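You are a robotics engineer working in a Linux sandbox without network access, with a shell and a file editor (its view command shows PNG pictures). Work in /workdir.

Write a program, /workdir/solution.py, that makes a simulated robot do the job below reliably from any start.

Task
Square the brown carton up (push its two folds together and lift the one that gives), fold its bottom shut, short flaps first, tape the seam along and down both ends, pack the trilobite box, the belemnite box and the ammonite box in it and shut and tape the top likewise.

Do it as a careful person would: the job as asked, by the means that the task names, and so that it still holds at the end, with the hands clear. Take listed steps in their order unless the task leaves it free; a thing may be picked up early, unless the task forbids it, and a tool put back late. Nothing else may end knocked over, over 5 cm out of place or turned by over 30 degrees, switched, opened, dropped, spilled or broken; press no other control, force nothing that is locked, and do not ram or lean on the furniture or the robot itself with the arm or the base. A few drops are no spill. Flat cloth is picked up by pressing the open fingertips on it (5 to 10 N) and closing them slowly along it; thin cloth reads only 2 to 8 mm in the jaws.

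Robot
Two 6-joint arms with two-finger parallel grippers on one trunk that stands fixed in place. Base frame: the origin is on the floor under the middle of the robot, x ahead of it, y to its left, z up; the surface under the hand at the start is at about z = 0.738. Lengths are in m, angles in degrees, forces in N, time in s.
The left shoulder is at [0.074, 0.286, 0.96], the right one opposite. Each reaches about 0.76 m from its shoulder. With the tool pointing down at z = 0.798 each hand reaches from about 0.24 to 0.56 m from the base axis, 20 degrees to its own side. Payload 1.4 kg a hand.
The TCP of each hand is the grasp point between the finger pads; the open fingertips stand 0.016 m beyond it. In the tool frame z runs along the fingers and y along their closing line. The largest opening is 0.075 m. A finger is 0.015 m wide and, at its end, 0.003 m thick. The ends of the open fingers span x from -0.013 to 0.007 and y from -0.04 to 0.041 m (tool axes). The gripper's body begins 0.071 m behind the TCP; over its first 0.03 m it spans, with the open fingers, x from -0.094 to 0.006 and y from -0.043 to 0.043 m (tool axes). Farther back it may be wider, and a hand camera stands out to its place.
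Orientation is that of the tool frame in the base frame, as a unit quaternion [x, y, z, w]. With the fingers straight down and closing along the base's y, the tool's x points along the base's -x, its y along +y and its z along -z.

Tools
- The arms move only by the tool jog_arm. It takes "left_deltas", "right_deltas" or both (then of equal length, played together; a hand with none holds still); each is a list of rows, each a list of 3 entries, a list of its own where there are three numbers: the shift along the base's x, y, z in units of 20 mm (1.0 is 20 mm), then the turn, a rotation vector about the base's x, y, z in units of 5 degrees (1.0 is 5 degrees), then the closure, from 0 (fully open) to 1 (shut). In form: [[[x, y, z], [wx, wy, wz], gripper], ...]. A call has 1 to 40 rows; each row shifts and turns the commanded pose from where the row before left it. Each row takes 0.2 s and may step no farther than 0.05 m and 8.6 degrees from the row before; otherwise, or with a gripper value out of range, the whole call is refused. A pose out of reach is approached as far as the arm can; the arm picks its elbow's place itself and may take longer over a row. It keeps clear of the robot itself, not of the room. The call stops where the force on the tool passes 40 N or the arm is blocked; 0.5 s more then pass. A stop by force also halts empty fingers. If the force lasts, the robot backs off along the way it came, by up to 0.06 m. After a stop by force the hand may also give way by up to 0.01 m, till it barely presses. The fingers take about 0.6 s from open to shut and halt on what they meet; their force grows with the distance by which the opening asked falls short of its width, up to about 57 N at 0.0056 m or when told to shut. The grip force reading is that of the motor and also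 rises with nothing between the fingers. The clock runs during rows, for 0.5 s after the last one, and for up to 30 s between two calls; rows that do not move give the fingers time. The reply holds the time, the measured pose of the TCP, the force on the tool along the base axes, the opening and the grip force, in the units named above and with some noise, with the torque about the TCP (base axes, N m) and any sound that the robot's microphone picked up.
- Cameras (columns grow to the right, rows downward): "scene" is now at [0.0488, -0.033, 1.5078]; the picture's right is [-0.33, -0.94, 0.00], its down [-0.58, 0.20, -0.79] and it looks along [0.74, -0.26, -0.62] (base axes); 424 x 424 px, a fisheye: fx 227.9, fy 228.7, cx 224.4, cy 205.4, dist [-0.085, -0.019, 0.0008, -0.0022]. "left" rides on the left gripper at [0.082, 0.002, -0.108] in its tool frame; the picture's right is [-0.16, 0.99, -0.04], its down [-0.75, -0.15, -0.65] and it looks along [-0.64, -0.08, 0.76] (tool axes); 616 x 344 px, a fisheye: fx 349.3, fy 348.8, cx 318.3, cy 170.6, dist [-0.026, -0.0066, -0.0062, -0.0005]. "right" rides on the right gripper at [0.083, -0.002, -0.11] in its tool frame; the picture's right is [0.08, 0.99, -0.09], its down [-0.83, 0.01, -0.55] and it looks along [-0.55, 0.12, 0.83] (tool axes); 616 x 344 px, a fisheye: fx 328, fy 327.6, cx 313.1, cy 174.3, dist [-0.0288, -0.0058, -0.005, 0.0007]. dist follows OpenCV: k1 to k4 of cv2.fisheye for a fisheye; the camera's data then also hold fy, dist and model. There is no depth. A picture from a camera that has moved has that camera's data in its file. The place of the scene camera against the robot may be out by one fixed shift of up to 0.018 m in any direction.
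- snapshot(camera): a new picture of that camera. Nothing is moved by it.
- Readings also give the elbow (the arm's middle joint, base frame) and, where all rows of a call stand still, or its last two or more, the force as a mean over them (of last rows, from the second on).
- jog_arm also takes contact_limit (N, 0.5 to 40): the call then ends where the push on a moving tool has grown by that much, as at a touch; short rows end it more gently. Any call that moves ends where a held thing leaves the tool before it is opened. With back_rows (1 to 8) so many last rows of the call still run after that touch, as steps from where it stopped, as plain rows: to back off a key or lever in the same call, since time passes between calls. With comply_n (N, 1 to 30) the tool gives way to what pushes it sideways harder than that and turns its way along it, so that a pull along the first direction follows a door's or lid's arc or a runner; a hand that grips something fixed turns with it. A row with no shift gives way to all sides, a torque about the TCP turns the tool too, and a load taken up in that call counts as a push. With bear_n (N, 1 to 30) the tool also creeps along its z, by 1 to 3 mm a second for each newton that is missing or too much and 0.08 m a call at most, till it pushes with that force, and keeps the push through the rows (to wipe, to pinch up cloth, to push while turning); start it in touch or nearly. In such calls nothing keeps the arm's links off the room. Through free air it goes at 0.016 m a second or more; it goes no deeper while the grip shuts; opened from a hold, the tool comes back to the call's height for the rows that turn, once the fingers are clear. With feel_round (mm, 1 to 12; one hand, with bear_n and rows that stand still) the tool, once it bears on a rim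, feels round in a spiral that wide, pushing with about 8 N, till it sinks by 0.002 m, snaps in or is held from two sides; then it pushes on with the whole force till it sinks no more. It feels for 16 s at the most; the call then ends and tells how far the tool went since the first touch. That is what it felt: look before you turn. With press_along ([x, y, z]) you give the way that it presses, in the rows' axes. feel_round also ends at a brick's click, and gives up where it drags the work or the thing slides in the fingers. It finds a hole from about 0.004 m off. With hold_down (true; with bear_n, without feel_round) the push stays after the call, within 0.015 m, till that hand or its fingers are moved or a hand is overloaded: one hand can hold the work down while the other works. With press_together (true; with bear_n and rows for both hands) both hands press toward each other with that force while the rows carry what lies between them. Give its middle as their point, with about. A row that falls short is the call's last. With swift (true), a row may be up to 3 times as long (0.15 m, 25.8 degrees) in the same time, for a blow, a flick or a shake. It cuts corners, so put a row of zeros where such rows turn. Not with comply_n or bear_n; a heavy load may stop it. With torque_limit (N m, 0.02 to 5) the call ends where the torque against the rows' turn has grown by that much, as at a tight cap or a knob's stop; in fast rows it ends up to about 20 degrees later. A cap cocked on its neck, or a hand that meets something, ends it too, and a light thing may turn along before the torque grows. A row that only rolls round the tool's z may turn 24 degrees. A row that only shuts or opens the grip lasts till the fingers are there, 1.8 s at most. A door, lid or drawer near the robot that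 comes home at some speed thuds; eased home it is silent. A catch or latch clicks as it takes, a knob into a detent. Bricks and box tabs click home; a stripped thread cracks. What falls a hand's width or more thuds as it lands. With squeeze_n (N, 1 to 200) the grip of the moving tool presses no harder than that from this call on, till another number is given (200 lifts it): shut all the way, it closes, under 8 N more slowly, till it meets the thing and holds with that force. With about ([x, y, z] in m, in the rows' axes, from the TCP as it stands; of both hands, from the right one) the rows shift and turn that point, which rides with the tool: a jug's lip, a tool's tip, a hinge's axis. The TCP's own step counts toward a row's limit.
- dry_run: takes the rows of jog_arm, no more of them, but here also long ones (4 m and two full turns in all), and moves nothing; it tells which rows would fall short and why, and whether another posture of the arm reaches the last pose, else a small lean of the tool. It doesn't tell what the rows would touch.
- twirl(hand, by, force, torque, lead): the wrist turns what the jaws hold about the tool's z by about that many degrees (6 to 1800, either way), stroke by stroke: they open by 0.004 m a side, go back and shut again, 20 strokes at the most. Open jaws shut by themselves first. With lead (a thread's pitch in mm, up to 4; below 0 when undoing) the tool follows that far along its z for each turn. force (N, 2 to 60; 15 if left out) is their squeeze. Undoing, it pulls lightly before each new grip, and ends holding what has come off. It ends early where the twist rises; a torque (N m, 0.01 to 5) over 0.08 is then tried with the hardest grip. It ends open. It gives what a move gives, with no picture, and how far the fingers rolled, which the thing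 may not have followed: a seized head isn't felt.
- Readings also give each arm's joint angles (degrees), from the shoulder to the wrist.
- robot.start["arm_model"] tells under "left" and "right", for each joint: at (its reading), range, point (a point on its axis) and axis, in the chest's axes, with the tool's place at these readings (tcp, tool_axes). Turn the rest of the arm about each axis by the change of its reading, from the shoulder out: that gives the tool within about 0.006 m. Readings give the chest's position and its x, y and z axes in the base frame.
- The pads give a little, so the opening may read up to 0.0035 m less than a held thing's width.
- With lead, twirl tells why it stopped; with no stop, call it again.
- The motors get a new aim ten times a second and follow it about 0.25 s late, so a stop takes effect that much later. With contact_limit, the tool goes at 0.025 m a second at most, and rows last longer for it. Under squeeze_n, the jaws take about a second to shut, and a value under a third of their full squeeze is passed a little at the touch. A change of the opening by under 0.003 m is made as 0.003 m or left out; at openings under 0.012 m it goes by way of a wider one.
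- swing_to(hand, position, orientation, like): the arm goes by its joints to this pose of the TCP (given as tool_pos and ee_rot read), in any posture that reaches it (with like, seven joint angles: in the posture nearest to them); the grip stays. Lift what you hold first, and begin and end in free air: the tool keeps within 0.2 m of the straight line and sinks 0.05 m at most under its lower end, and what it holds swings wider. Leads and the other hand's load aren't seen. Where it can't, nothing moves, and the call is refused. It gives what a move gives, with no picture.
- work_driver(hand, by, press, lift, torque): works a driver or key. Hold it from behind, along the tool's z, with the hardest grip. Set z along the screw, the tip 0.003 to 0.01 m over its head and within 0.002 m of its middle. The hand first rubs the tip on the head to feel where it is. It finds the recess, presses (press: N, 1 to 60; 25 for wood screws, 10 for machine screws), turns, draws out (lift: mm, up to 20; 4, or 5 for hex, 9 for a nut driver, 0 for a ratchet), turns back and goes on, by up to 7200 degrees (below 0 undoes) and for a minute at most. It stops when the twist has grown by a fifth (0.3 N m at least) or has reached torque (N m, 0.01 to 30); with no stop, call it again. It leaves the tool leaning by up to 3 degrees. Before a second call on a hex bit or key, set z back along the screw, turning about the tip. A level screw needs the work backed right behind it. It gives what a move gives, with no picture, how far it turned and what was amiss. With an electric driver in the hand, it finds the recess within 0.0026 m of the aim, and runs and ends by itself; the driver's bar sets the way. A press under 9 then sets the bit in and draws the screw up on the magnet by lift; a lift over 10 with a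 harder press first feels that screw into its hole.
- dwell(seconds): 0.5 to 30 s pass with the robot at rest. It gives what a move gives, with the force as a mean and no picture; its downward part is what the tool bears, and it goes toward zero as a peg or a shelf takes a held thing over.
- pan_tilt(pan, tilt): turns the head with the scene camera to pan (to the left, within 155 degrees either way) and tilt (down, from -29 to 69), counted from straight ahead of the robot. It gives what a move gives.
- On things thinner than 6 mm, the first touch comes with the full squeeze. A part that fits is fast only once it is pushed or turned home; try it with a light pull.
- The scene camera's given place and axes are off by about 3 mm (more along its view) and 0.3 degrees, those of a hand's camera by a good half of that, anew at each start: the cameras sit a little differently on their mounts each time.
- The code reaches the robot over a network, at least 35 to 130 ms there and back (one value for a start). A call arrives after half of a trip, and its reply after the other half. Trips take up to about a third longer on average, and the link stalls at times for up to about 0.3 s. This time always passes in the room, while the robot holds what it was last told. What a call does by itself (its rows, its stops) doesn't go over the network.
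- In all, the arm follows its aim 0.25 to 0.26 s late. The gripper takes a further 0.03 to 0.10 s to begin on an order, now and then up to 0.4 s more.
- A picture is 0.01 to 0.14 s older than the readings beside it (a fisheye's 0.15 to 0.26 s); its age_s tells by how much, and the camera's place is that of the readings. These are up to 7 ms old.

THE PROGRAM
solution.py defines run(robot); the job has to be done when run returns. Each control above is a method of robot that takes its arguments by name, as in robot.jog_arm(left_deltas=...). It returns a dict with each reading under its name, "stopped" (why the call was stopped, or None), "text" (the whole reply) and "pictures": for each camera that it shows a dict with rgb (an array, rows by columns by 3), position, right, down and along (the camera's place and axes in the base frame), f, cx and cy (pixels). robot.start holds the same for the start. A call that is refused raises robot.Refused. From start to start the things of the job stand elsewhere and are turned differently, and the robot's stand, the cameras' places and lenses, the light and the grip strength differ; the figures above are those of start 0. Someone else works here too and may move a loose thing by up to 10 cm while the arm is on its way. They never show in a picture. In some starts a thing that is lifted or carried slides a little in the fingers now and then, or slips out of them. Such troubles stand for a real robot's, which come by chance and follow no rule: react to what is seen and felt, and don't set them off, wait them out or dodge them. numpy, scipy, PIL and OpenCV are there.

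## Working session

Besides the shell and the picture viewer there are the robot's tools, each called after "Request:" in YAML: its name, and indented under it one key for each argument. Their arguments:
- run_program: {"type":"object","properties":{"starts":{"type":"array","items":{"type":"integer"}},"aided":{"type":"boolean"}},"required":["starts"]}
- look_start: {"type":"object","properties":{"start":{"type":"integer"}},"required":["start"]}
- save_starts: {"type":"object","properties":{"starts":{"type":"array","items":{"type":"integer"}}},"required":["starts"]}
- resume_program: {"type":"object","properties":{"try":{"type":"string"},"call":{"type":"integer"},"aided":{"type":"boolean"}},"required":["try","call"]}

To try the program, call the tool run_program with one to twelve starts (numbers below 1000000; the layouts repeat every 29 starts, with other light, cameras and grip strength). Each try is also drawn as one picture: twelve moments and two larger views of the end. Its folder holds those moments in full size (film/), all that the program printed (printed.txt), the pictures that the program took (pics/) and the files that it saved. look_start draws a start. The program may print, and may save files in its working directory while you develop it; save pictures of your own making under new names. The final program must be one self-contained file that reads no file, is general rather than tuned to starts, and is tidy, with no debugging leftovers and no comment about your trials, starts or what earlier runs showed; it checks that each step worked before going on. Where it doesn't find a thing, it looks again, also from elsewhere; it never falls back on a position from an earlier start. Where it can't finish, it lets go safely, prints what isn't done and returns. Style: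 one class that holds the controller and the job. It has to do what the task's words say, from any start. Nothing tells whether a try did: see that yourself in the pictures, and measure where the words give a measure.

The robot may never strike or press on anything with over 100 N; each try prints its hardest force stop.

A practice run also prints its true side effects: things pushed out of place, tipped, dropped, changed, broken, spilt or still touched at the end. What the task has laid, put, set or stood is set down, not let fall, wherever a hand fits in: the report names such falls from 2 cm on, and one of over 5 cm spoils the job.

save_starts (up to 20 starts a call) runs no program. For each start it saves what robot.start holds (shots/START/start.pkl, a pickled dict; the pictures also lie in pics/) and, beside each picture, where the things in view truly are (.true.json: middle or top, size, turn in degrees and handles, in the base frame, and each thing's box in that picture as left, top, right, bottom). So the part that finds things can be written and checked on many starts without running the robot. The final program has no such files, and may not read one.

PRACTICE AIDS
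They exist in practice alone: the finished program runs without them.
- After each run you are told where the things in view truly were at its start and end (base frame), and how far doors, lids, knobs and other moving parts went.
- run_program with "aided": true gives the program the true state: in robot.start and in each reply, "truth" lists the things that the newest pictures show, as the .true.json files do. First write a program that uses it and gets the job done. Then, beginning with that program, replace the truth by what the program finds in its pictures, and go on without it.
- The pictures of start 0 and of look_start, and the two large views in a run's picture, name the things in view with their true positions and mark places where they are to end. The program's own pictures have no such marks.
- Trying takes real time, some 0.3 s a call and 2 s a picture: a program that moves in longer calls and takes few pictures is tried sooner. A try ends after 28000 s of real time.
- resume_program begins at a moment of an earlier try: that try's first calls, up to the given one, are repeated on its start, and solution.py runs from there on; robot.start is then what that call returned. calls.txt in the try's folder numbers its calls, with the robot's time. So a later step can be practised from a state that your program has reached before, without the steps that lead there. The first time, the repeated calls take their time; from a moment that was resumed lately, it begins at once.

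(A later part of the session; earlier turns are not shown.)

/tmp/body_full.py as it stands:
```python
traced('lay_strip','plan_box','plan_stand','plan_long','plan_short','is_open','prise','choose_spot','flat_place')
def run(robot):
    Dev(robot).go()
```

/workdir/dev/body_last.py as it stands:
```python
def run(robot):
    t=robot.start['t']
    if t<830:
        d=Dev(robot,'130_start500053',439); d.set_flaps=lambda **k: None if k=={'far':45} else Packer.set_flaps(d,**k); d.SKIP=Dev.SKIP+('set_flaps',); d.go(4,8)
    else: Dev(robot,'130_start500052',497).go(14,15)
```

Request:
resume_program:
  try: "130_start500053"
  call: 439

```text
start 500053: the program ran to its end; ended at 1124 s after 163 calls; force stops 0; side effects: none; picture: runs/131_start500053/film.png
truly, at the start (base frame, m): brown carton middle [0.322, -0.213, 0.744], turned -88.0 degrees; trilobite box middle [0.426, -0.037, 0.769], turned 37.0 degrees; brown carton inside top [0.283, -0.214, 0.815], turned -88.0 degrees; belemnite box middle [0.347, -0.005, 0.769], turned 65.0 degrees; ammonite box middle [0.281, 0.032, 0.769], turned -108.0 degrees; brown carton back wall middle [0.327, -0.352, 0.752], turned to 178.0 degrees (shut 90.0, open 0.0); brown carton back top flap middle [0.408, -0.35, 0.752], turned to 0.0 degrees (shut 90.0, open 0.0); brown carton back bottom flap middle [0.246, -0.355, 0.752], turned to 0.0 degrees (shut 90.0, open 0.0); brown carton front top flap middle [0.404, -0.21, 0.744], turned to 0.0 degrees (shut 90.0, open 0.0); brown carton left wall middle [0.321, -0.182, 0.75], turned to 2.0 degrees (shut 90.0, open 0.0); brown carton left top flap middle [0.399, -0.18, 0.75], turned to 0.0 degrees (shut 90.0, open 0.0); loan board middle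 [0.347, -0.005, 0.748], turned -112.0 degrees; brown carton front bottom flap middle [0.241, -0.215, 0.744], turned to 0.0 degrees (shut 90.0, open 0.0); brown carton left bottom flap middle [0.244, -0.185, 0.75], turned to 0.0 degrees (shut 90.0, open 0.0); carton leaflet middle [0.638, -0.354, 0.875], turned -109.0 degrees; red tape gun middle [0.284, -0.607, 0.771], turned -14.0 degrees
truly, at the end (base frame, m): brown carton middle [0.326, -0.261, 0.789], turned 85.0 degrees; trilobite box middle [0.426, -0.037, 0.769], turned 37.0 degrees; brown carton inside top [0.398, -0.268, 0.75], turned 85.0 degrees; belemnite box middle [0.347, -0.005, 0.769], turned 65.0 degrees; ammonite box middle [0.281, 0.032, 0.769], turned -108.0 degrees; brown carton left top flap middle [0.389, -0.365, 0.867], turned to 1.2 degrees (shut 90.0, open 0.0); brown carton front top flap middle [0.327, -0.261, 0.871], turned to 1.2 degrees (shut 90.0, open 0.0); brown carton left wall middle [0.389, -0.366, 0.789], turned to 87.4 degrees (shut 90.0, open 0.0); brown carton back top flap middle [0.469, -0.268, 0.871], turned to 1.2 degrees (shut 90.0, open 0.0); brown carton left bottom flap middle [0.39, -0.331, 0.747], turned to 89.9 degrees (shut 90.0, open 0.0); brown carton front bottom flap middle [0.362, -0.265, 0.744], turned to 90.2 degrees (shut 90.0, open 0.0); brown carton back wall middle [0.47, -0.268, 0.789], turned to 92.6 degrees (shut 90.0, open 0.0); brown carton right top flap middle [0.407, -0.163, 0.867], turned to 0.0 degrees (shut 90.0, open 0.0); red tape gun middle [0.412, -0.675, 0.771], turned 10.0 degrees; brown carton back bottom flap middle [0.434, -0.265, 0.744], turned to 90.3 degrees (shut 90.0, open 0.0); brown carton right bottom flap middle [0.405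, -0.199, 0.748], turned to 89.9 degrees (shut 90.0, open 0.0)
truly, parts that move: brown carton back wall turns from 90 (shut) to 0 (open) degrees: 178 at the start, 45 to 178 on the way, 92.6 at the end; brown carton back top flap turns from 90 (shut) to 0 (open) degrees: 0 at the start, -5.3 to 5.4 on the way, 1.2 at the end; brown carton back bottom flap turns from 90 (shut) to 0 (open) degrees: 0 at the start, -8.8 to 90.4 on the way, 90.3 at the end; brown carton front top flap turns from 90 (shut) to 0 (open) degrees: 0 at the start, -3.7 to 2.3 on the way, 1.2 at the end; brown carton left wall turns from 90 (shut) to 0 (open) degrees: 2 at the start, 2 to 135 on the way, 87.4 at the end; brown carton left top flap turns from 90 (shut) to 0 (open) degrees: 0 at the start, 0 to 1.4 on the way, 1.2 at the end; brown carton front bottom flap turns from 90 (shut) to 0 (open) degrees: 0 at the start, -1.7 to 90.4 on the way, 90.2 at the end; brown carton left bottom flap turns from 90 (shut) to 0 (open) degrees: 0 at the start, 0 to 105.5 on the way, 89.9 at the end
```

Request:
resume_program:
  try: "130_start500052"
  call: 497

```text
start 500052: the program ran to its end; ended at 1021 s after 66 calls; force stops 0; side effects: none; picture: runs/132_start500052/film.png
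truly, at the start (base frame, m): brown carton middle [0.332, -0.206, 0.745], turned -66.0 degrees; trilobite box middle [0.439, 0.026, 0.77], turned -91.0 degrees; brown carton inside top [0.296, -0.222, 0.817], turned -66.0 degrees; belemnite box middle [0.358, 0.02, 0.77], turned 78.0 degrees; ammonite box middle [0.263, 0.024, 0.77], turned -103.0 degrees; brown carton left wall middle [0.319, -0.179, 0.751], turned to 2.0 degrees (shut 90.0, open 0.0); brown carton left bottom flap middle [0.249, -0.211, 0.751], turned to 0.0 degrees (shut 90.0, open 0.0); brown carton front bottom flap middle [0.258, -0.24, 0.745], turned to 0.0 degrees (shut 90.0, open 0.0); loan board middle [0.35, 0.023, 0.75], turned -97.0 degrees; brown carton back wall middle [0.39, -0.333, 0.754], turned to 178.0 degrees (shut 90.0, open 0.0); brown carton left top flap middle [0.39, -0.146, 0.751], turned to 0.0 degrees (shut 90.0, open 0.0); brown carton front top flap middle [0.406, -0.172, 0.745], turned to 0.0 degrees (shut 90.0, open 0.0); brown carton back bottom flap middle [0.316, -0.367, 0.754], turned to 0.0 degrees (shut 90.0, open 0.0); brown carton back top flap middle [0.464, -0.3, 0.754], turned to 0.0 degrees (shut 90.0, open 0.0); carton leaflet middle [0.653, -0.329, 0.876], turned -87.0 degrees; red tape gun middle [0.294, -0.609, 0.772], turned 6.0 degrees
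truly, at the end (base frame, m): brown carton middle [0.481, -0.208, 0.791], turned -82.0 degrees; trilobite box middle [0.423, -0.156, 0.768], turned 9.0 degrees; brown carton inside top [0.41, -0.218, 0.751], turned -82.0 degrees; belemnite box middle [0.445, -0.285, 0.768], turned -173.0 degrees; ammonite box middle [0.433, -0.221, 0.765], turned 9.0 degrees; brown carton right top flap middle [0.418, -0.287, 0.832], turned to 90.0 degrees (shut 90.0, open 0.0); red tape gun middle [0.299, -0.607, 0.772], turned 6.0 degrees; brown carton right wall middle [0.424, -0.322, 0.791], turned to 87.6 degrees (shut 90.0, open 0.0); brown carton back top flap middle [0.375, -0.229, 0.836], turned to 90.3 degrees (shut 90.0, open 0.0); brown carton back wall middle [0.339, -0.234, 0.791], turned to 92.4 degrees (shut 90.0, open 0.0); brown carton front top flap middle [0.445, -0.213, 0.836], turned to 90.3 degrees (shut 90.0, open 0.0); brown carton back bottom flap middle [0.375, -0.229, 0.745], turned to 90.0 degrees (shut 90.0, open 0.0); brown carton left top flap middle [0.402, -0.155, 0.832], turned to 90.0 degrees (shut 90.0, open 0.0); brown carton front bottom flap middle [0.445, -0.213, 0.745], turned to 90.0 degrees (shut 90.0, open 0.0); brown carton left bottom flap middle [0.402, -0.155, 0.749], turned to 89.7 degrees (shut 90.0, open 0.0); brown carton left wall middle [0.396, -0.12, 0.791], turned to 87.6 degrees (shut 90.0, open 0.0)
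truly, parts that move: brown carton left wall turns from 90 (shut) to 0 (open) degrees: 2 at the start, 2 to 135 on the way, 87.6 at the end; brown carton left bottom flap turns from 90 (shut) to 0 (open) degrees: 0 at the start, 0 to 109.7 on the way, 89.7 at the end; brown carton front bottom flap turns from 90 (shut) to 0 (open) degrees: 0 at the start, 0 to 90.4 on the way, 90 at the end; brown carton back wall turns from 90 (shut) to 0 (open) degrees: 178 at the start, 45 to 178 on the way, 92.4 at the end; brown carton left top flap turns from 90 (shut) to 0 (open) degrees: 0 at the start, 0 to 109.5 on the way, 90 at the end; brown carton front top flap turns from 90 (shut) to 0 (open) degrees: 0 at the start, -3.6 to 90.4 on the way, 90.3 at the end; brown carton back bottom flap turns from 90 (shut) to 0 (open) degrees: 0 at the start, -4.8 to 90.4 on the way, 90 at the end; brown carton back top flap turns from 90 (shut) to 0 (open) degrees: 0 at the start, -6.2 to 90.4 on the way, 90.3 at the end
```

```bash
cd /workdir; dev/sum 2; dev/lr 131_ 439 600 | grep "hold"| cut -c1-100;  dev/lr 132_ 497 600 | grep "roll\|lay_strip"| cut -c1-100
```

```text
131_start500053 L6 t1124 [494 568 576 DONE] err  longs=1 holds=2 strips=2 flanks=8 stands=1
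    505:seen mv27 q0.96 ; 515:seen mv30 q0.96 
132_start500052 L5 t1021 [DONE] err  strips=1
449 t835 travel<hold_flaps l [359,-230,994] e[-4,2,-1] w45 
451 t837 hold_flaps l [365,-223,931] e[-5,2,3] F[3,-2,-5] w45 
452 t839 hold_flaps l [376,-216,904] e[1,6,-6] F[0,1,-19] w45 
 note hold [0.007,0.005,0]
523 t981 travel<hold_flaps l [397,-209,936] e[-3,4,-4] w45 
525 t982 hold_flaps<tape_end l [396,-210,913] e[1,5,2] F[1,-2,-5] w45 
526 t984 hold_flaps<tape_end l [400,-206,903] e[5,9,-6] F[0,0,-20] w45 
 note hold [0.01,0.007,0]
509 t940 roll<tape_wall r [422,-347,785] e[-4,5,0] w22 
511 t942 roll<tape_wall r [426,-330,791] e[2,8,7] F[1,7,-4] w22 heard:rip
513 t944 roll<tape_wall r [422,-332,807] e[-2,7,-2] F[-2,6,1] w22 heard:snap, rip
515 t946 roll<tape_wall r [422,-331,831] e[-2,8,-2] F[-2,6,1] w22 heard:rip
516 t948 roll<tape_top r [429,-345,868] e[2,-4,1] w22 
518 t950 roll<tape_top r [425,-311,873] e[4,2,7] w22 
521 t953 roll<tape_top r [418,-316,851] e[-3,-3,-1] F[2,0,-9] w22 heard:rip
522 t956 roll<tape_top r [407,-208,851] e[-1,4,-1] F[0,1,-8] w22 heard:rip, rip
523 t958 roll<tape_top r [424,-265,971] e[8,-1,4] w22 heard:snap
! lay_strip True 0.8s
```

```bash
cd /workdir && ls && ls dev src && cat dev/body_full.py && cat dev/final.sh && cat dev/mk2.sh && wc -l src/*
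```

```text
dev
pics
runs
shots
solution.py
src
start0
dev:
all.sh
bare_2040.npy
bare_2040.pkl
bare_2041.npy
bare_2041.pkl
base.py
bl
body_boxdrop.py
body_drop.py
body_full.py
body_last.py
crop.py
data.py
dev2.py
dev3.py
ed.py
ends.py
exp038.py
fake.py
final.sh
gl
gunset.py
ident.py
kin.py
last.sh
lay.py
lg
lr
mk.sh
mk2.sh
mont.py
openset.py
pic.py
plan.py
py
re
resurvey.py
shots.py
show.py
st.py
sum
t_board.py
t_cal.py
t_clut.py
t_col.py
t_dry.py
t_g0.py
t_hub.py
t_lay.py
t_leaf.py
t_open.py
t_pack.py
t_park.py
t_reach.py
t_roll.py
t_spot.py
t_stock.py
t_stray.py
t_stray2.py
t_tape.py
t_trk.py
t_turn.py
t_turn2.py
t_turn3.py
t_x.py
tapeset.py
viz.py
vt.py
wrap.py

src:
a_head.py
b_shapes.py
c_sight.py
d_ways.py
m_motion.py
n_look.py
o_carton.py
p_tape.py
q_pack.py
def run(robot):
    Dev(robot).go()
#!/bin/bash
# the self-contained program, without the dev hooks
cd /workdir; cat src/*.py | python3 -c "
import sys,re
s=sys.stdin.read()
s=re.sub(r'    def (peek|note)\(.*\n        pass\n\n','',s)
s=re.sub(r' +self\.(peek|note)\(.*\n','',s)
open('solution.py','w').write(s)"; python3 -c "import solution"; grep -c "peek\|note(" solution.py; wc -l solution.py
#!/bin/bash
cd /workdir; cat > /tmp/body_new.py; mv /tmp/body_new.py dev/body_last.py; cat src/*.py dev/dev3.py dev/body_last.py > solution.py; python3 -c "import solution"
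   157 src/a_head.py
   152 src/b_shapes.py
   202 src/c_sight.py
    54 src/d_ways.py
   270 src/m_motion.py
   337 src/n_look.py
   387 src/o_carton.py
   516 src/p_tape.py
   239 src/q_pack.py
  2314 total
```

```bash
cd /workdir && python3 dev/wrap.py; dev/final.sh; cp solution.py /tmp/final_132.py; rm -rf /tmp/src_132; cp -r src /tmp/src_132; dev/mk2.sh < dev/body_full.py; cat dev/sum; cat dev/ends.py
```

```text
0
2297 solution.py
#!/usr/bin/env python3
"""sum [n | run numbers] : a few lines for each of the last n runs"""
import sys,glob,re,collections,numpy as np
R=sorted(glob.glob('/workdir/runs/*_start*')); a=sys.argv[1:] or ['1']
R=R[-int(a[0]):] if len(a[0])<3 else [r for r in R if r.split('/')[-1][:3] in a]
for D in R:
    try: L=open(D+'/log.txt').read().splitlines()
    except OSError: print(D[14:],open(D+'/printed.txt').read()[-300:]); continue
    step='';out=[];E=[];marks=[];n=0;near={};c=collections.Counter();t=0
    for l in L:
        m=re.match(r'(\d+) t(\d+) (\S+)',l)
        if m: n,t,w=int(m[1]),m[2],m[3]
        if l.startswith('=='): step=l.split()[1]; marks.append(l.split()[-1])
        m=re.search(r'seen.*moved (\d+).*q(\S+) ?(err\[(-?\d+),(-?\d+)\](\S+))?',l)
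        if m:
            if m[3] and (m[6]!='nan' or int(step)>2): E.append((int(m[4]),int(m[5])))
            if float(m[2])<.6 or int(m[1])>25 and step not in '78' or step!='7' and m[3] and (m[6]!='nan' or int(step)>2) and np.hypot(*E[-1])>13: out.append(f'{n}:seen mv{m[1]} q{m[2]} {m[3] or ""}')
        if 'STOP' in l: out.append(f'{n}:{w} '+l[l.index('STOP'):][:70])
        if 'out of reach' in l and w!='jaws<let_go': out.append(f'{n}:{w} reach')
        if 'thud' in l: out.append(f'{n}:thud')
        if l.startswith('TROUBLE'): out.append(l[-260:])
        if l.startswith('!') and l.split()[2:3]==['False']: c[step+l.split()[1]+'F']+=1
        if l.startswith('  note hold'): c['holds']+=1
        if l.startswith('! lay_strip'): c['strips']+=1
        if l.startswith('! plan_box'): c['picks']+=1
        if l.startswith('! plan_stand'): c['stands']+=1
        if l.startswith('! plan_short'): c['shorts']+=1
        if l.startswith('! plan_long'): c['longs']+=1
        if 'travel<flank' in l: c['flanks']+=1
        if l.startswith('  note [') and 'is_taped' in w and step!='8':
            v=eval(l[7:]); out+=['tape%d/%.2f'%(len(v),sorted(v+[9,9,9])[2])]*(len(v)<26 or sorted(v)[2]<.25)
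        for k,v in re.findall(r"'(\w:[^']*)': (-\d+)",l):
            if int(v)<-8 and 'pick_up' not in w and not('put_down' in w and 'board' in k): near[w.split('<')[-1][:7]+k[:5]]=v
    norm=dict(**{'8is_openF':1,'8shows_bottomF':1},strips=4,holds=4,stands=2,shorts=4,longs=4)
    print(D[14:],f'L{int(D.split("start")[1])%29} t{t}','['+' '.join(marks[2:])+']','err',np.median(E,0) if E else '',*[f'{k}={v}' for k,v in c.items() if norm.get(k)!=v],*[k+v for k,v in near.items()])
    if out: print('    '+'; '.join(out if len(out)<14 else out[:11]+['...']+out[-2:]))
"""ends.py RUN: the last film frames"""
import sys,glob,cv2,numpy as np
I=[]
for D in sorted(glob.glob(f'/workdir/runs/{sys.argv[1]}_*')):
    im=cv2.imread(sorted(glob.glob(D+'/film/*.png'))[-1]); h,w=im.shape[:2]
    im=cv2.resize(im[int(.25*h):int(.85*h),int(.2*w):int(.8*w)],(400,300),interpolation=cv2.INTER_AREA)
    cv2.putText(im,D[-6:],(4,16),0,.5,(0,255,255),1); I.append(im)
while len(I)%4: I.append(0*I[0])
cv2.imwrite('/tmp/a.png',np.vstack([np.hstack(I[i:i+4]) for i in range(0,len(I),4)])); print(h,w)
```

Request:
run_program:
  starts: [500060,500061,500062,500063,500064,500065,500066,500067,500068,500069,500070,500071]

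```text
start 500060: the program ran to its end; ended at 995 s after 566 calls; force stops 0; side effects: none; picture: runs/133_start500060/film.png
truly, at the start (base frame, m): brown carton middle [0.389, -0.067, 0.736], turned -70.0 degrees; trilobite box middle [0.534, 0.29, 0.761], turned -26.0 degrees; brown carton inside top [0.352, -0.081, 0.808], turned -70.0 degrees; belemnite box middle [0.507, 0.12, 0.761], turned 46.0 degrees; ammonite box middle [0.51, 0.222, 0.761], turned -8.0 degrees; brown carton left bottom flap middle [0.306, -0.065, 0.743], turned to 0.0 degrees (shut 90.0, open 0.0); brown carton front bottom flap middle [0.312, -0.095, 0.736], turned to 0.0 degrees (shut 90.0, open 0.0); brown carton left wall middle [0.379, -0.039, 0.743], turned to 2.0 degrees (shut 90.0, open 0.0); brown carton left top flap middle [0.451, -0.012, 0.743], turned to 0.0 degrees (shut 90.0, open 0.0); brown carton back bottom flap middle [0.36, -0.226, 0.745], turned to 0.0 degrees (shut 90.0, open 0.0); brown carton front top flap middle [0.465, -0.039, 0.736], turned to 0.0 degrees (shut 90.0, open 0.0); brown carton back wall middle [0.437, -0.199, 0.745], turned to 178.0 degrees (shut 90.0, open 0.0); brown carton back top flap middle [0.513, -0.171, 0.745], turned to 0.0 degrees (shut 90.0, open 0.0); loan board middle [0.517, 0.202, 0.74], turned -11.0 degrees; carton leaflet middle [0.731, -0.059, 0.867], turned -87.0 degrees; red tape gun middle [0.478, -0.421, 0.763], turned -2.0 degrees
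truly, at the end (base frame, m): brown carton middle [0.529, -0.178, 0.782], turned -80.0 degrees; ammonite box middle [0.476, -0.19, 0.757], turned 10.0 degrees; brown carton right top flap middle [0.47, -0.258, 0.824], turned to 90.0 degrees (shut 90.0, open 0.0); brown carton right wall middle [0.477, -0.293, 0.782], turned to 88.4 degrees (shut 90.0, open 0.0); brown carton back top flap middle [0.423, -0.201, 0.827], turned to 90.3 degrees (shut 90.0, open 0.0); red tape gun middle [0.487, -0.422, 0.763], turned -2.0 degrees; brown carton back wall middle [0.388, -0.208, 0.782], turned to 91.6 degrees (shut 90.0, open 0.0); brown carton right bottom flap middle [0.47, -0.258, 0.74], turned to 89.7 degrees (shut 90.0, open 0.0); brown carton front top flap middle [0.494, -0.184, 0.827], turned to 90.3 degrees (shut 90.0, open 0.0); brown carton back bottom flap middle [0.423, -0.201, 0.736], turned to 90.0 degrees (shut 90.0, open 0.0); brown carton left top flap middle [0.447, -0.128, 0.824], turned to 90.0 degrees (shut 90.0, open 0.0); loan board middle [0.517, 0.202, 0.74], turned -11.0 degrees; brown carton front bottom flap middle [0.494, -0.184, 0.736], turned to 90.0 degrees (shut 90.0, open 0.0)
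truly, parts that move: brown carton left bottom flap turns from 90 (shut) to 0 (open) degrees: 0 at the start, 0 to 108.9 on the way, 89.7 at the end; brown carton front bottom flap turns from 90 (shut) to 0 (open) degrees: 0 at the start, 0 to 90.4 on the way, 90 at the end; brown carton left wall turns from 90 (shut) to 0 (open) degrees: 2 at the start, 2 to 135 on the way, 88.4 at the end; brown carton left top flap turns from 90 (shut) to 0 (open) degrees: 0 at the start, 0 to 112.2 on the way, 90 at the end; brown carton back bottom flap turns from 90 (shut) to 0 (open) degrees: 0 at the start, -4 to 90.4 on the way, 90 at the end; brown carton front top flap turns from 90 (shut) to 0 (open) degrees: 0 at the start, -3.3 to 90.4 on the way, 90.3 at the end; brown carton back wall turns from 90 (shut) to 0 (open) degrees: 178 at the start, 45 to 178 on the way, 91.6 at the end; brown carton back top flap turns from 90 (shut) to 0 (open) degrees: 0 at the start, -7.5 to 90.4 on the way, 90.3 at the end

start 500061: the program ran to its end; ended at 1187 s after 691 calls; force stops 0; side effects: none; picture: runs/133_start500061/film.png
truly, at the start (base frame, m): brown carton middle [0.478, -0.094, 0.733], turned -100.0 degrees; trilobite box middle [0.365, 0.268, 0.758], turned -177.0 degrees; brown carton inside top [0.439, -0.087, 0.805], turned -100.0 degrees; belemnite box middle [0.361, 0.184, 0.758], turned -160.0 degrees; ammonite box middle [0.376, 0.111, 0.758], turned 24.0 degrees; loan board middle [0.369, 0.174, 0.737], turned -174.0 degrees; brown carton left bottom flap middle [0.407, -0.051, 0.739], turned to 0.0 degrees (shut 90.0, open 0.0); brown carton front bottom flap middle [0.398, -0.08, 0.733], turned to 0.0 degrees (shut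 90.0, open 0.0); brown carton back bottom flap middle [0.374, -0.218, 0.742], turned to 0.0 degrees (shut 90.0, open 0.0); brown carton left wall middle [0.483, -0.064, 0.739], turned to 2.0 degrees (shut 90.0, open 0.0); brown carton back wall middle [0.454, -0.232, 0.742], turned to 178.0 degrees (shut 90.0, open 0.0); brown carton left top flap middle [0.559, -0.077, 0.739], turned to 0.0 degrees (shut 90.0, open 0.0); brown carton front top flap middle [0.558, -0.108, 0.733], turned to 0.0 degrees (shut 90.0, open 0.0); brown carton back top flap middle [0.534, -0.246, 0.742], turned to 0.0 degrees (shut 90.0, open 0.0)
truly, at the end (base frame, m): brown carton middle [0.526, -0.188, 0.779], turned -84.0 degrees; ammonite box middle [0.472, -0.197, 0.754], turned -173.0 degrees; red tape gun middle [0.429, -0.466, 0.76], turned -23.0 degrees; brown carton right top flap middle [0.46, -0.265, 0.82], turned to 90.0 degrees (shut 90.0, open 0.0); brown carton right wall middle [0.465, -0.3, 0.779], turned to 87.3 degrees (shut 90.0, open 0.0); brown carton back top flap middle [0.419, -0.205, 0.824], turned to 90.3 degrees (shut 90.0, open 0.0); brown carton back wall middle [0.384, -0.209, 0.779], turned to 92.7 degrees (shut 90.0, open 0.0); brown carton right bottom flap middle [0.46, -0.265, 0.737], turned to 89.7 degrees (shut 90.0, open 0.0); brown carton front top flap middle [0.491, -0.192, 0.824], turned to 90.3 degrees (shut 90.0, open 0.0); loan board middle [0.368, 0.174, 0.737], turned -175.0 degrees; brown carton back bottom flap middle [0.419, -0.205, 0.733], turned to 90.0 degrees (shut 90.0, open 0.0); brown carton left top flap middle [0.45, -0.133, 0.82], turned to 90.0 degrees (shut 90.0, open 0.0)
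truly, parts that move: brown carton left bottom flap turns from 90 (shut) to 0 (open) degrees: 0 at the start, 0 to 108.9 on the way, 89.7 at the end; brown carton front bottom flap turns from 90 (shut) to 0 (open) degrees: 0 at the start, 0 to 90.4 on the way, 90 at the end; brown carton back bottom flap turns from 90 (shut) to 0 (open) degrees: 0 at the start, -4.8 to 90.4 on the way, 90 at the end; brown carton left wall turns from 90 (shut) to 0 (open) degrees: 2 at the start, 2 to 135 on the way, 87.3 at the end; brown carton back wall turns from 90 (shut) to 0 (open) degrees: 178 at the start, 45 to 178 on the way, 92.7 at the end; brown carton left top flap turns from 90 (shut) to 0 (open) degrees: 0 at the start, 0 to 107.9 on the way, 90 at the end; brown carton front top flap turns from 90 (shut) to 0 (open) degrees: 0 at the start, -3 to 90.4 on the way, 90.3 at the end; brown carton back top flap turns from 90 (shut) to 0 (open) degrees: 0 at the start, -7.2 to 90.4 on the way, 90.3 at the end

start 500062: the program ran to its end; ended at 1022 s after 568 calls; force stops 0; side effects: none; picture: runs/133_start500062/film.png
truly, at the start (base frame, m): trilobite box middle [0.422, -0.025, 0.763], turned 166.0 degrees; brown carton inside top [0.429, -0.219, 0.812], turned -115.0 degrees; belemnite box middle [0.59, -0.066, 0.763], turned -103.0 degrees; ammonite box middle [0.508, -0.037, 0.763], turned -103.0 degrees; brown carton front bottom flap middle [0.391, -0.202, 0.74], turned to 0.0 degrees (shut 90.0, open 0.0); brown carton left bottom flap middle [0.407, -0.176, 0.747], turned to 0.0 degrees (shut 90.0, open 0.0); brown carton back bottom flap middle [0.333, -0.329, 0.749], turned to 0.0 degrees (shut 90.0, open 0.0); brown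 carton right bottom flap middle [0.324, -0.358, 0.743], turned to -0.0 degrees (shut 90.0, open 0.0); brown carton left wall middle [0.478, -0.208, 0.747], turned to 2.0 degrees (shut 90.0, open 0.0); brown carton back wall middle [0.407, -0.363, 0.749], turned to 178.0 degrees (shut 90.0, open 0.0); brown carton left top flap middle [0.548, -0.24, 0.747], turned to 0.0 degrees (shut 90.0, open 0.0); brown carton back top flap middle [0.481, -0.397, 0.749], turned to 0.0 degrees (shut 90.0, open 0.0); loan board middle [0.501, -0.047, 0.745], turned 75.0 degrees
truly, at the end (base frame, m): brown carton middle [0.531, -0.236, 0.786], turned -84.0 degrees; ammonite box middle [0.472, -0.249, 0.759], turned -172.0 degrees; brown carton right top flap middle [0.465, -0.312, 0.828], turned to 90.0 degrees (shut 90.0, open 0.0); brown carton back top flap middle [0.424, -0.253, 0.831], turned to 90.3 degrees (shut 90.0, open 0.0); brown carton right wall middle [0.47, -0.348, 0.786], turned to 87.3 degrees (shut 90.0, open 0.0); brown carton back wall middle [0.389, -0.257, 0.786], turned to 92.7 degrees (shut 90.0, open 0.0); brown carton front top flap middle [0.496, -0.239, 0.831], turned to 90.3 degrees (shut 90.0, open 0.0); brown carton left top flap middle [0.455, -0.18, 0.828], turned to 90.0 degrees (shut 90.0, open 0.0); red tape gun middle [0.449, -0.662, 0.768], turned -3.0 degrees; brown carton left wall middle [0.449, -0.145, 0.786], turned to 87.3 degrees (shut 90.0, open 0.0)
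truly, parts that move: brown carton front bottom flap turns from 90 (shut) to 0 (open) degrees: 0 at the start, -0.8 to 90.4 on the way, 90 at the end; brown carton left bottom flap turns from 90 (shut) to 0 (open) degrees: 0 at the start, 0 to 111.2 on the way, 89.7 at the end; brown carton back bottom flap turns from 90 (shut) to 0 (open) degrees: 0 at the start, -7.9 to 90.4 on the way, 90 at the end; brown carton right bottom flap turns from 90 (shut) to 0 (open) degrees: -0 at the start, -0 to 117.3 on the way, 89.7 at the end; brown carton left wall turns from 90 (shut) to 0 (open) degrees: 2 at the start, 2 to 135 on the way, 87.3 at the end; brown carton back wall turns from 90 (shut) to 0 (open) degrees: 178 at the start, 45 to 178 on the way, 92.7 at the end; brown carton left top flap turns from 90 (shut) to 0 (open) degrees: 0 at the start, 0 to 110.1 on the way, 90 at the end; brown carton back top flap turns from 90 (shut) to 0 (open) degrees: 0 at the start, -7.6 to 90.4 on the way, 90.3 at the end

start 500063: the program ran to its end; ended at 1174 s after 666 calls; force stops 0; side effects: none; picture: runs/133_start500063/film.png
truly, at the start (base frame, m): brown carton middle [0.285, -0.112, 0.735], turned -88.0 degrees; trilobite box middle [0.354, 0.083, 0.76], turned 94.0 degrees; brown carton inside top [0.245, -0.113, 0.807], turned -88.0 degrees; belemnite box middle [0.424, 0.095, 0.76], turned 78.0 degrees; ammonite box middle [0.285, 0.062, 0.76], turned -94.0 degrees; brown carton left wall middle [0.284, -0.082, 0.741], turned to 2.0 degrees (shut 90.0, open 0.0); brown carton left top flap middle [0.361, -0.079, 0.741], turned to 0.0 degrees (shut 90.0, open 0.0); brown carton front top flap middle [0.366, -0.109, 0.735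], turned to 0.0 degrees (shut 90.0, open 0.0); brown carton left bottom flap middle [0.206, -0.085, 0.741], turned to 0.0 degrees (shut 90.0, open 0.0); brown carton front bottom flap middle [0.204, -0.115, 0.735], turned to 0.0 degrees (shut 90.0, open 0.0); brown carton back wall middle [0.29, -0.252, 0.744], turned to 178.0 degrees (shut 90.0, open 0.0); loan board middle [0.348, 0.08, 0.739], turned 97.0 degrees; brown carton back top flap middle [0.372, -0.248, 0.744], turned to 0.0 degrees (shut 90.0, open 0.0); brown carton back bottom flap middle [0.209, -0.255, 0.744], turned to 0.0 degrees (shut 90.0, open 0.0); carton leaflet middle [0.61, -0.11, 0.866], turned -83.0 degrees
truly, at the end (base frame, m): brown carton middle [0.473, -0.223, 0.781], turned -80.0 degrees; belemnite box middle [0.431, -0.296, 0.759], turned 12.0 degrees; ammonite box middle [0.426, -0.232, 0.755], turned 11.0 degrees; brown carton right top flap middle [0.413, -0.3, 0.822], turned to 90.0 degrees (shut 90.0, open 0.0); red tape gun middle [0.383, -0.513, 0.762], turned -7.0 degrees; brown carton back top flap middle [0.366, -0.241, 0.826], turned to 90.3 degrees (shut 90.0, open 0.0); brown carton right wall middle [0.419, -0.336, 0.781], turned to 89.8 degrees (shut 90.0, open 0.0); brown carton back wall middle [0.331, -0.247, 0.781], turned to 90.2 degrees (shut 90.0, open 0.0); brown carton front top flap middle [0.437, -0.229, 0.826], turned to 90.3 degrees (shut 90.0, open 0.0); brown carton left top flap middle [0.391, -0.17, 0.822], turned to 90.0 degrees (shut 90.0, open 0.0); brown carton left wall middle [0.385, -0.135, 0.781], turned to 89.8 degrees (shut 90.0, open 0.0)
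truly, parts that move: brown carton left wall turns from 90 (shut) to 0 (open) degrees: 2 at the start, 2 to 135 on the way, 89.8 at the end; brown carton left top flap turns from 90 (shut) to 0 (open) degrees: 0 at the start, 0 to 109.7 on the way, 90 at the end; brown carton front top flap turns from 90 (shut) to 0 (open) degrees: 0 at the start, -6.2 to 90.4 on the way, 90.3 at the end; brown carton left bottom flap turns from 90 (shut) to 0 (open) degrees: 0 at the start, 0 to 118.8 on the way, 89.7 at the end; brown carton front bottom flap turns from 90 (shut) to 0 (open) degrees: 0 at the start, -8.2 to 90.4 on the way, 90 at the end; brown carton back wall turns from 90 (shut) to 0 (open) degrees: 178 at the start, 45 to 178 on the way, 90.2 at the end; brown carton back top flap turns from 90 (shut) to 0 (open) degrees: 0 at the start, -7.7 to 90.4 on the way, 90.3 at the end; brown carton back bottom flap turns from 90 (shut) to 0 (open) degrees: 0 at the start, -15.4 to 90.6 on the way, 90 at the end

start 500064: the program ran to its end; ended at 961 s after 539 calls; force stops 0; side effects: none; picture: runs/133_start500064/film.png
truly, at the start (base frame, m): brown carton middle [0.4, -0.171, 0.749], turned -100.0 degrees; trilobite box middle [0.297, 0.035, 0.773], turned 91.0 degrees; brown carton inside top [0.361, -0.163, 0.821], turned -100.0 degrees; belemnite box middle [0.461, 0.043, 0.773], turned -99.0 degrees; ammonite box middle [0.377, 0.035, 0.773], turned 169.0 degrees; brown carton back wall middle [0.375, -0.308, 0.758], turned to 178.0 degrees (shut 90.0, open 0.0); brown carton back bottom flap middle [0.295, -0.294, 0.758], turned to 0.0 degrees (shut 90.0, open 0.0); brown carton back top flap middle [0.455, -0.323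, 0.758], turned to 0.0 degrees (shut 90.0, open 0.0); brown carton left wall middle [0.405, -0.141, 0.755], turned to 2.0 degrees (shut 90.0, open 0.0); brown carton front bottom flap middle [0.32, -0.156, 0.749], turned to 0.0 degrees (shut 90.0, open 0.0); brown carton left bottom flap middle [0.329, -0.127, 0.755], turned to 0.0 degrees (shut 90.0, open 0.0); brown carton front top flap middle [0.48, -0.185, 0.749], turned to 0.0 degrees (shut 90.0, open 0.0); brown carton left top flap middle [0.481, -0.155, 0.755], turned to 0.0 degrees (shut 90.0, open 0.0); red tape gun middle [0.407, -0.552, 0.776], turned -6.0 degrees; loan board middle [0.377, 0.035, 0.753], turned 90.0 degrees; carton leaflet middle [0.721, -0.25, 0.88], turned -82.0 degrees
truly, at the end (base frame, m): brown carton middle [0.531, -0.189, 0.795], turned -85.0 degrees; belemnite box middle [0.488, -0.264, 0.773], turned 5.0 degrees; ammonite box middle [0.478, -0.202, 0.769], turned 5.0 degrees; red tape gun middle [0.408, -0.554, 0.776], turned -6.0 degrees; brown carton right top flap middle [0.465, -0.263, 0.837], turned to 90.0 degrees (shut 90.0, open 0.0); brown carton right wall middle [0.468, -0.299, 0.795], turned to 88.3 degrees (shut 90.0, open 0.0); brown carton back top flap middle [0.424, -0.202, 0.84], turned to 90.3 degrees (shut 90.0, open 0.0); brown carton back wall middle [0.389, -0.205, 0.795], turned to 91.7 degrees (shut 90.0, open 0.0); brown carton front top flap middle [0.496, -0.192, 0.84], turned to 90.3 degrees (shut 90.0, open 0.0); brown carton left top flap middle [0.455, -0.131, 0.837], turned to 90.0 degrees (shut 90.0, open 0.0)
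truly, parts that move: brown carton back wall turns from 90 (shut) to 0 (open) degrees: 178 at the start, 45 to 178 on the way, 91.7 at the end; brown carton back bottom flap turns from 90 (shut) to 0 (open) degrees: 0 at the start, -4.4 to 90.4 on the way, 90 at the end; brown carton back top flap turns from 90 (shut) to 0 (open) degrees: 0 at the start, -10.9 to 90.4 on the way, 90.3 at the end; brown carton left wall turns from 90 (shut) to 0 (open) degrees: 2 at the start, 2 to 135 on the way, 88.3 at the end; brown carton front bottom flap turns from 90 (shut) to 0 (open) degrees: 0 at the start, -1.1 to 90.4 on the way, 90 at the end; brown carton left bottom flap turns from 90 (shut) to 0 (open) degrees: 0 at the start, 0 to 109.9 on the way, 89.7 at the end; brown carton front top flap turns from 90 (shut) to 0 (open) degrees: 0 at the start, -1.3 to 90.4 on the way, 90.3 at the end; brown carton left top flap turns from 90 (shut) to 0 (open) degrees: 0 at the start, 0 to 106.7 on the way, 90 at the end

start 500065: the program ran to its end; ended at 1033 s after 579 calls; force stops 0; side effects: none; picture: runs/133_start500065/film.png
truly, at the start (base frame, m): brown carton middle [0.45, 0.003, 0.751], turned 0.0 degrees; trilobite box middle [0.471, 0.222, 0.775], turned -5.0 degrees; brown carton inside top [0.451, -0.036, 0.823], turned 0.0 degrees; belemnite box middle [0.387, 0.216, 0.775], turned 88.0 degrees; ammonite box middle [0.561, 0.201, 0.775], turned 104.0 degrees; brown carton left bottom flap middle [0.421, -0.074, 0.758], turned to 0.0 degrees (shut 90.0, open 0.0); brown carton left wall middle [0.42, 0.003, 0.758], turned to 2.0 degrees (shut 90.0, open 0.0); brown carton front bottom flap middle [0.451, -0.078, 0.751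], turned to 0.0 degrees (shut 90.0, open 0.0); brown carton left top flap middle [0.42, 0.081, 0.758], turned to 0.0 degrees (shut 90.0, open 0.0); brown carton front top flap middle [0.45, 0.085, 0.751], turned to 0.0 degrees (shut 90.0, open 0.0); loan board middle [0.473, 0.211, 0.755], turned -88.0 degrees; brown carton back bottom flap middle [0.591, -0.077, 0.76], turned to 0.0 degrees (shut 90.0, open 0.0); brown carton back wall middle [0.59, 0.005, 0.76], turned to 178.0 degrees (shut 90.0, open 0.0); brown carton back top flap middle [0.59, 0.086, 0.76], turned to 0.0 degrees (shut 90.0, open 0.0); red tape gun middle [0.474, -0.428, 0.779], turned -15.0 degrees
truly, at the end (base frame, m): brown carton middle [0.543, -0.184, 0.797], turned -84.0 degrees; ammonite box middle [0.497, -0.194, 0.771], turned 6.0 degrees; red tape gun middle [0.462, -0.424, 0.779], turned -13.0 degrees; brown carton right top flap middle [0.477, -0.261, 0.839], turned to 90.0 degrees (shut 90.0, open 0.0); brown carton right wall middle [0.482, -0.296, 0.797], turned to 87.3 degrees (shut 90.0, open 0.0); brown carton back top flap middle [0.436, -0.202, 0.843], turned to 90.3 degrees (shut 90.0, open 0.0); brown carton back wall middle [0.401, -0.205, 0.797], turned to 92.7 degrees (shut 90.0, open 0.0); brown carton front top flap middle [0.507, -0.188, 0.843], turned to 90.3 degrees (shut 90.0, open 0.0); loan board middle [0.473, 0.211, 0.756], turned -88.0 degrees; brown carton left top flap middle [0.467, -0.129, 0.839], turned to 90.0 degrees (shut 90.0, open 0.0)
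truly, parts that move: brown carton left bottom flap turns from 90 (shut) to 0 (open) degrees: 0 at the start, 0 to 110.6 on the way, 89.7 at the end; brown carton left wall turns from 90 (shut) to 0 (open) degrees: 2 at the start, 2 to 135 on the way, 87.3 at the end; brown carton front bottom flap turns from 90 (shut) to 0 (open) degrees: 0 at the start, -0.6 to 90.4 on the way, 90 at the end; brown carton left top flap turns from 90 (shut) to 0 (open) degrees: 0 at the start, 0 to 114.7 on the way, 90 at the end; brown carton front top flap turns from 90 (shut) to 0 (open) degrees: 0 at the start, -2 to 90.4 on the way, 90.3 at the end; brown carton back bottom flap turns from 90 (shut) to 0 (open) degrees: 0 at the start, -3.3 to 90.4 on the way, 90 at the end; brown carton back wall turns from 90 (shut) to 0 (open) degrees: 178 at the start, 45 to 178 on the way, 92.7 at the end; brown carton back top flap turns from 90 (shut) to 0 (open) degrees: 0 at the start, -5.1 to 90.4 on the way, 90.3 at the end

start 500066: the program ran to its end; ended at 1019 s after 556 calls; force stops 0; side effects: none; picture: runs/133_start500066/film.png
truly, at the start (base frame, m): brown carton middle [0.356, -0.187, 0.747], turned -85.0 degrees; trilobite box middle [0.32, 0.047, 0.772], turned 100.0 degrees; brown carton inside top [0.316, -0.19, 0.819], turned -85.0 degrees; belemnite box middle [0.244, 0.003, 0.772], turned -57.0 degrees; ammonite box middle [0.406, 0.095, 0.772], turned -65.0 degrees; brown carton left wall middle [0.353, -0.157, 0.754], turned to 2.0 degrees (shut 90.0, open 0.0); brown carton left bottom flap middle [0.276, -0.164, 0.754], turned to 0.0 degrees (shut 90.0, open 0.0); brown carton front bottom flap middle [0.275, -0.194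, 0.747], turned to 0.0 degrees (shut 90.0, open 0.0); brown carton back wall middle [0.368, -0.326, 0.756], turned to 178.0 degrees (shut 90.0, open 0.0); brown carton left top flap middle [0.43, -0.15, 0.754], turned to 0.0 degrees (shut 90.0, open 0.0); brown carton front top flap middle [0.437, -0.18, 0.747], turned to 0.0 degrees (shut 90.0, open 0.0); brown carton back bottom flap middle [0.287, -0.333, 0.756], turned to 0.0 degrees (shut 90.0, open 0.0); loan board middle [0.32, 0.047, 0.751], turned 120.0 degrees; brown carton back top flap middle [0.449, -0.319, 0.756], turned to 0.0 degrees (shut 90.0, open 0.0); carton leaflet middle [0.671, -0.286, 0.878], turned -82.0 degrees; red tape gun middle [0.333, -0.55, 0.774], turned 15.0 degrees
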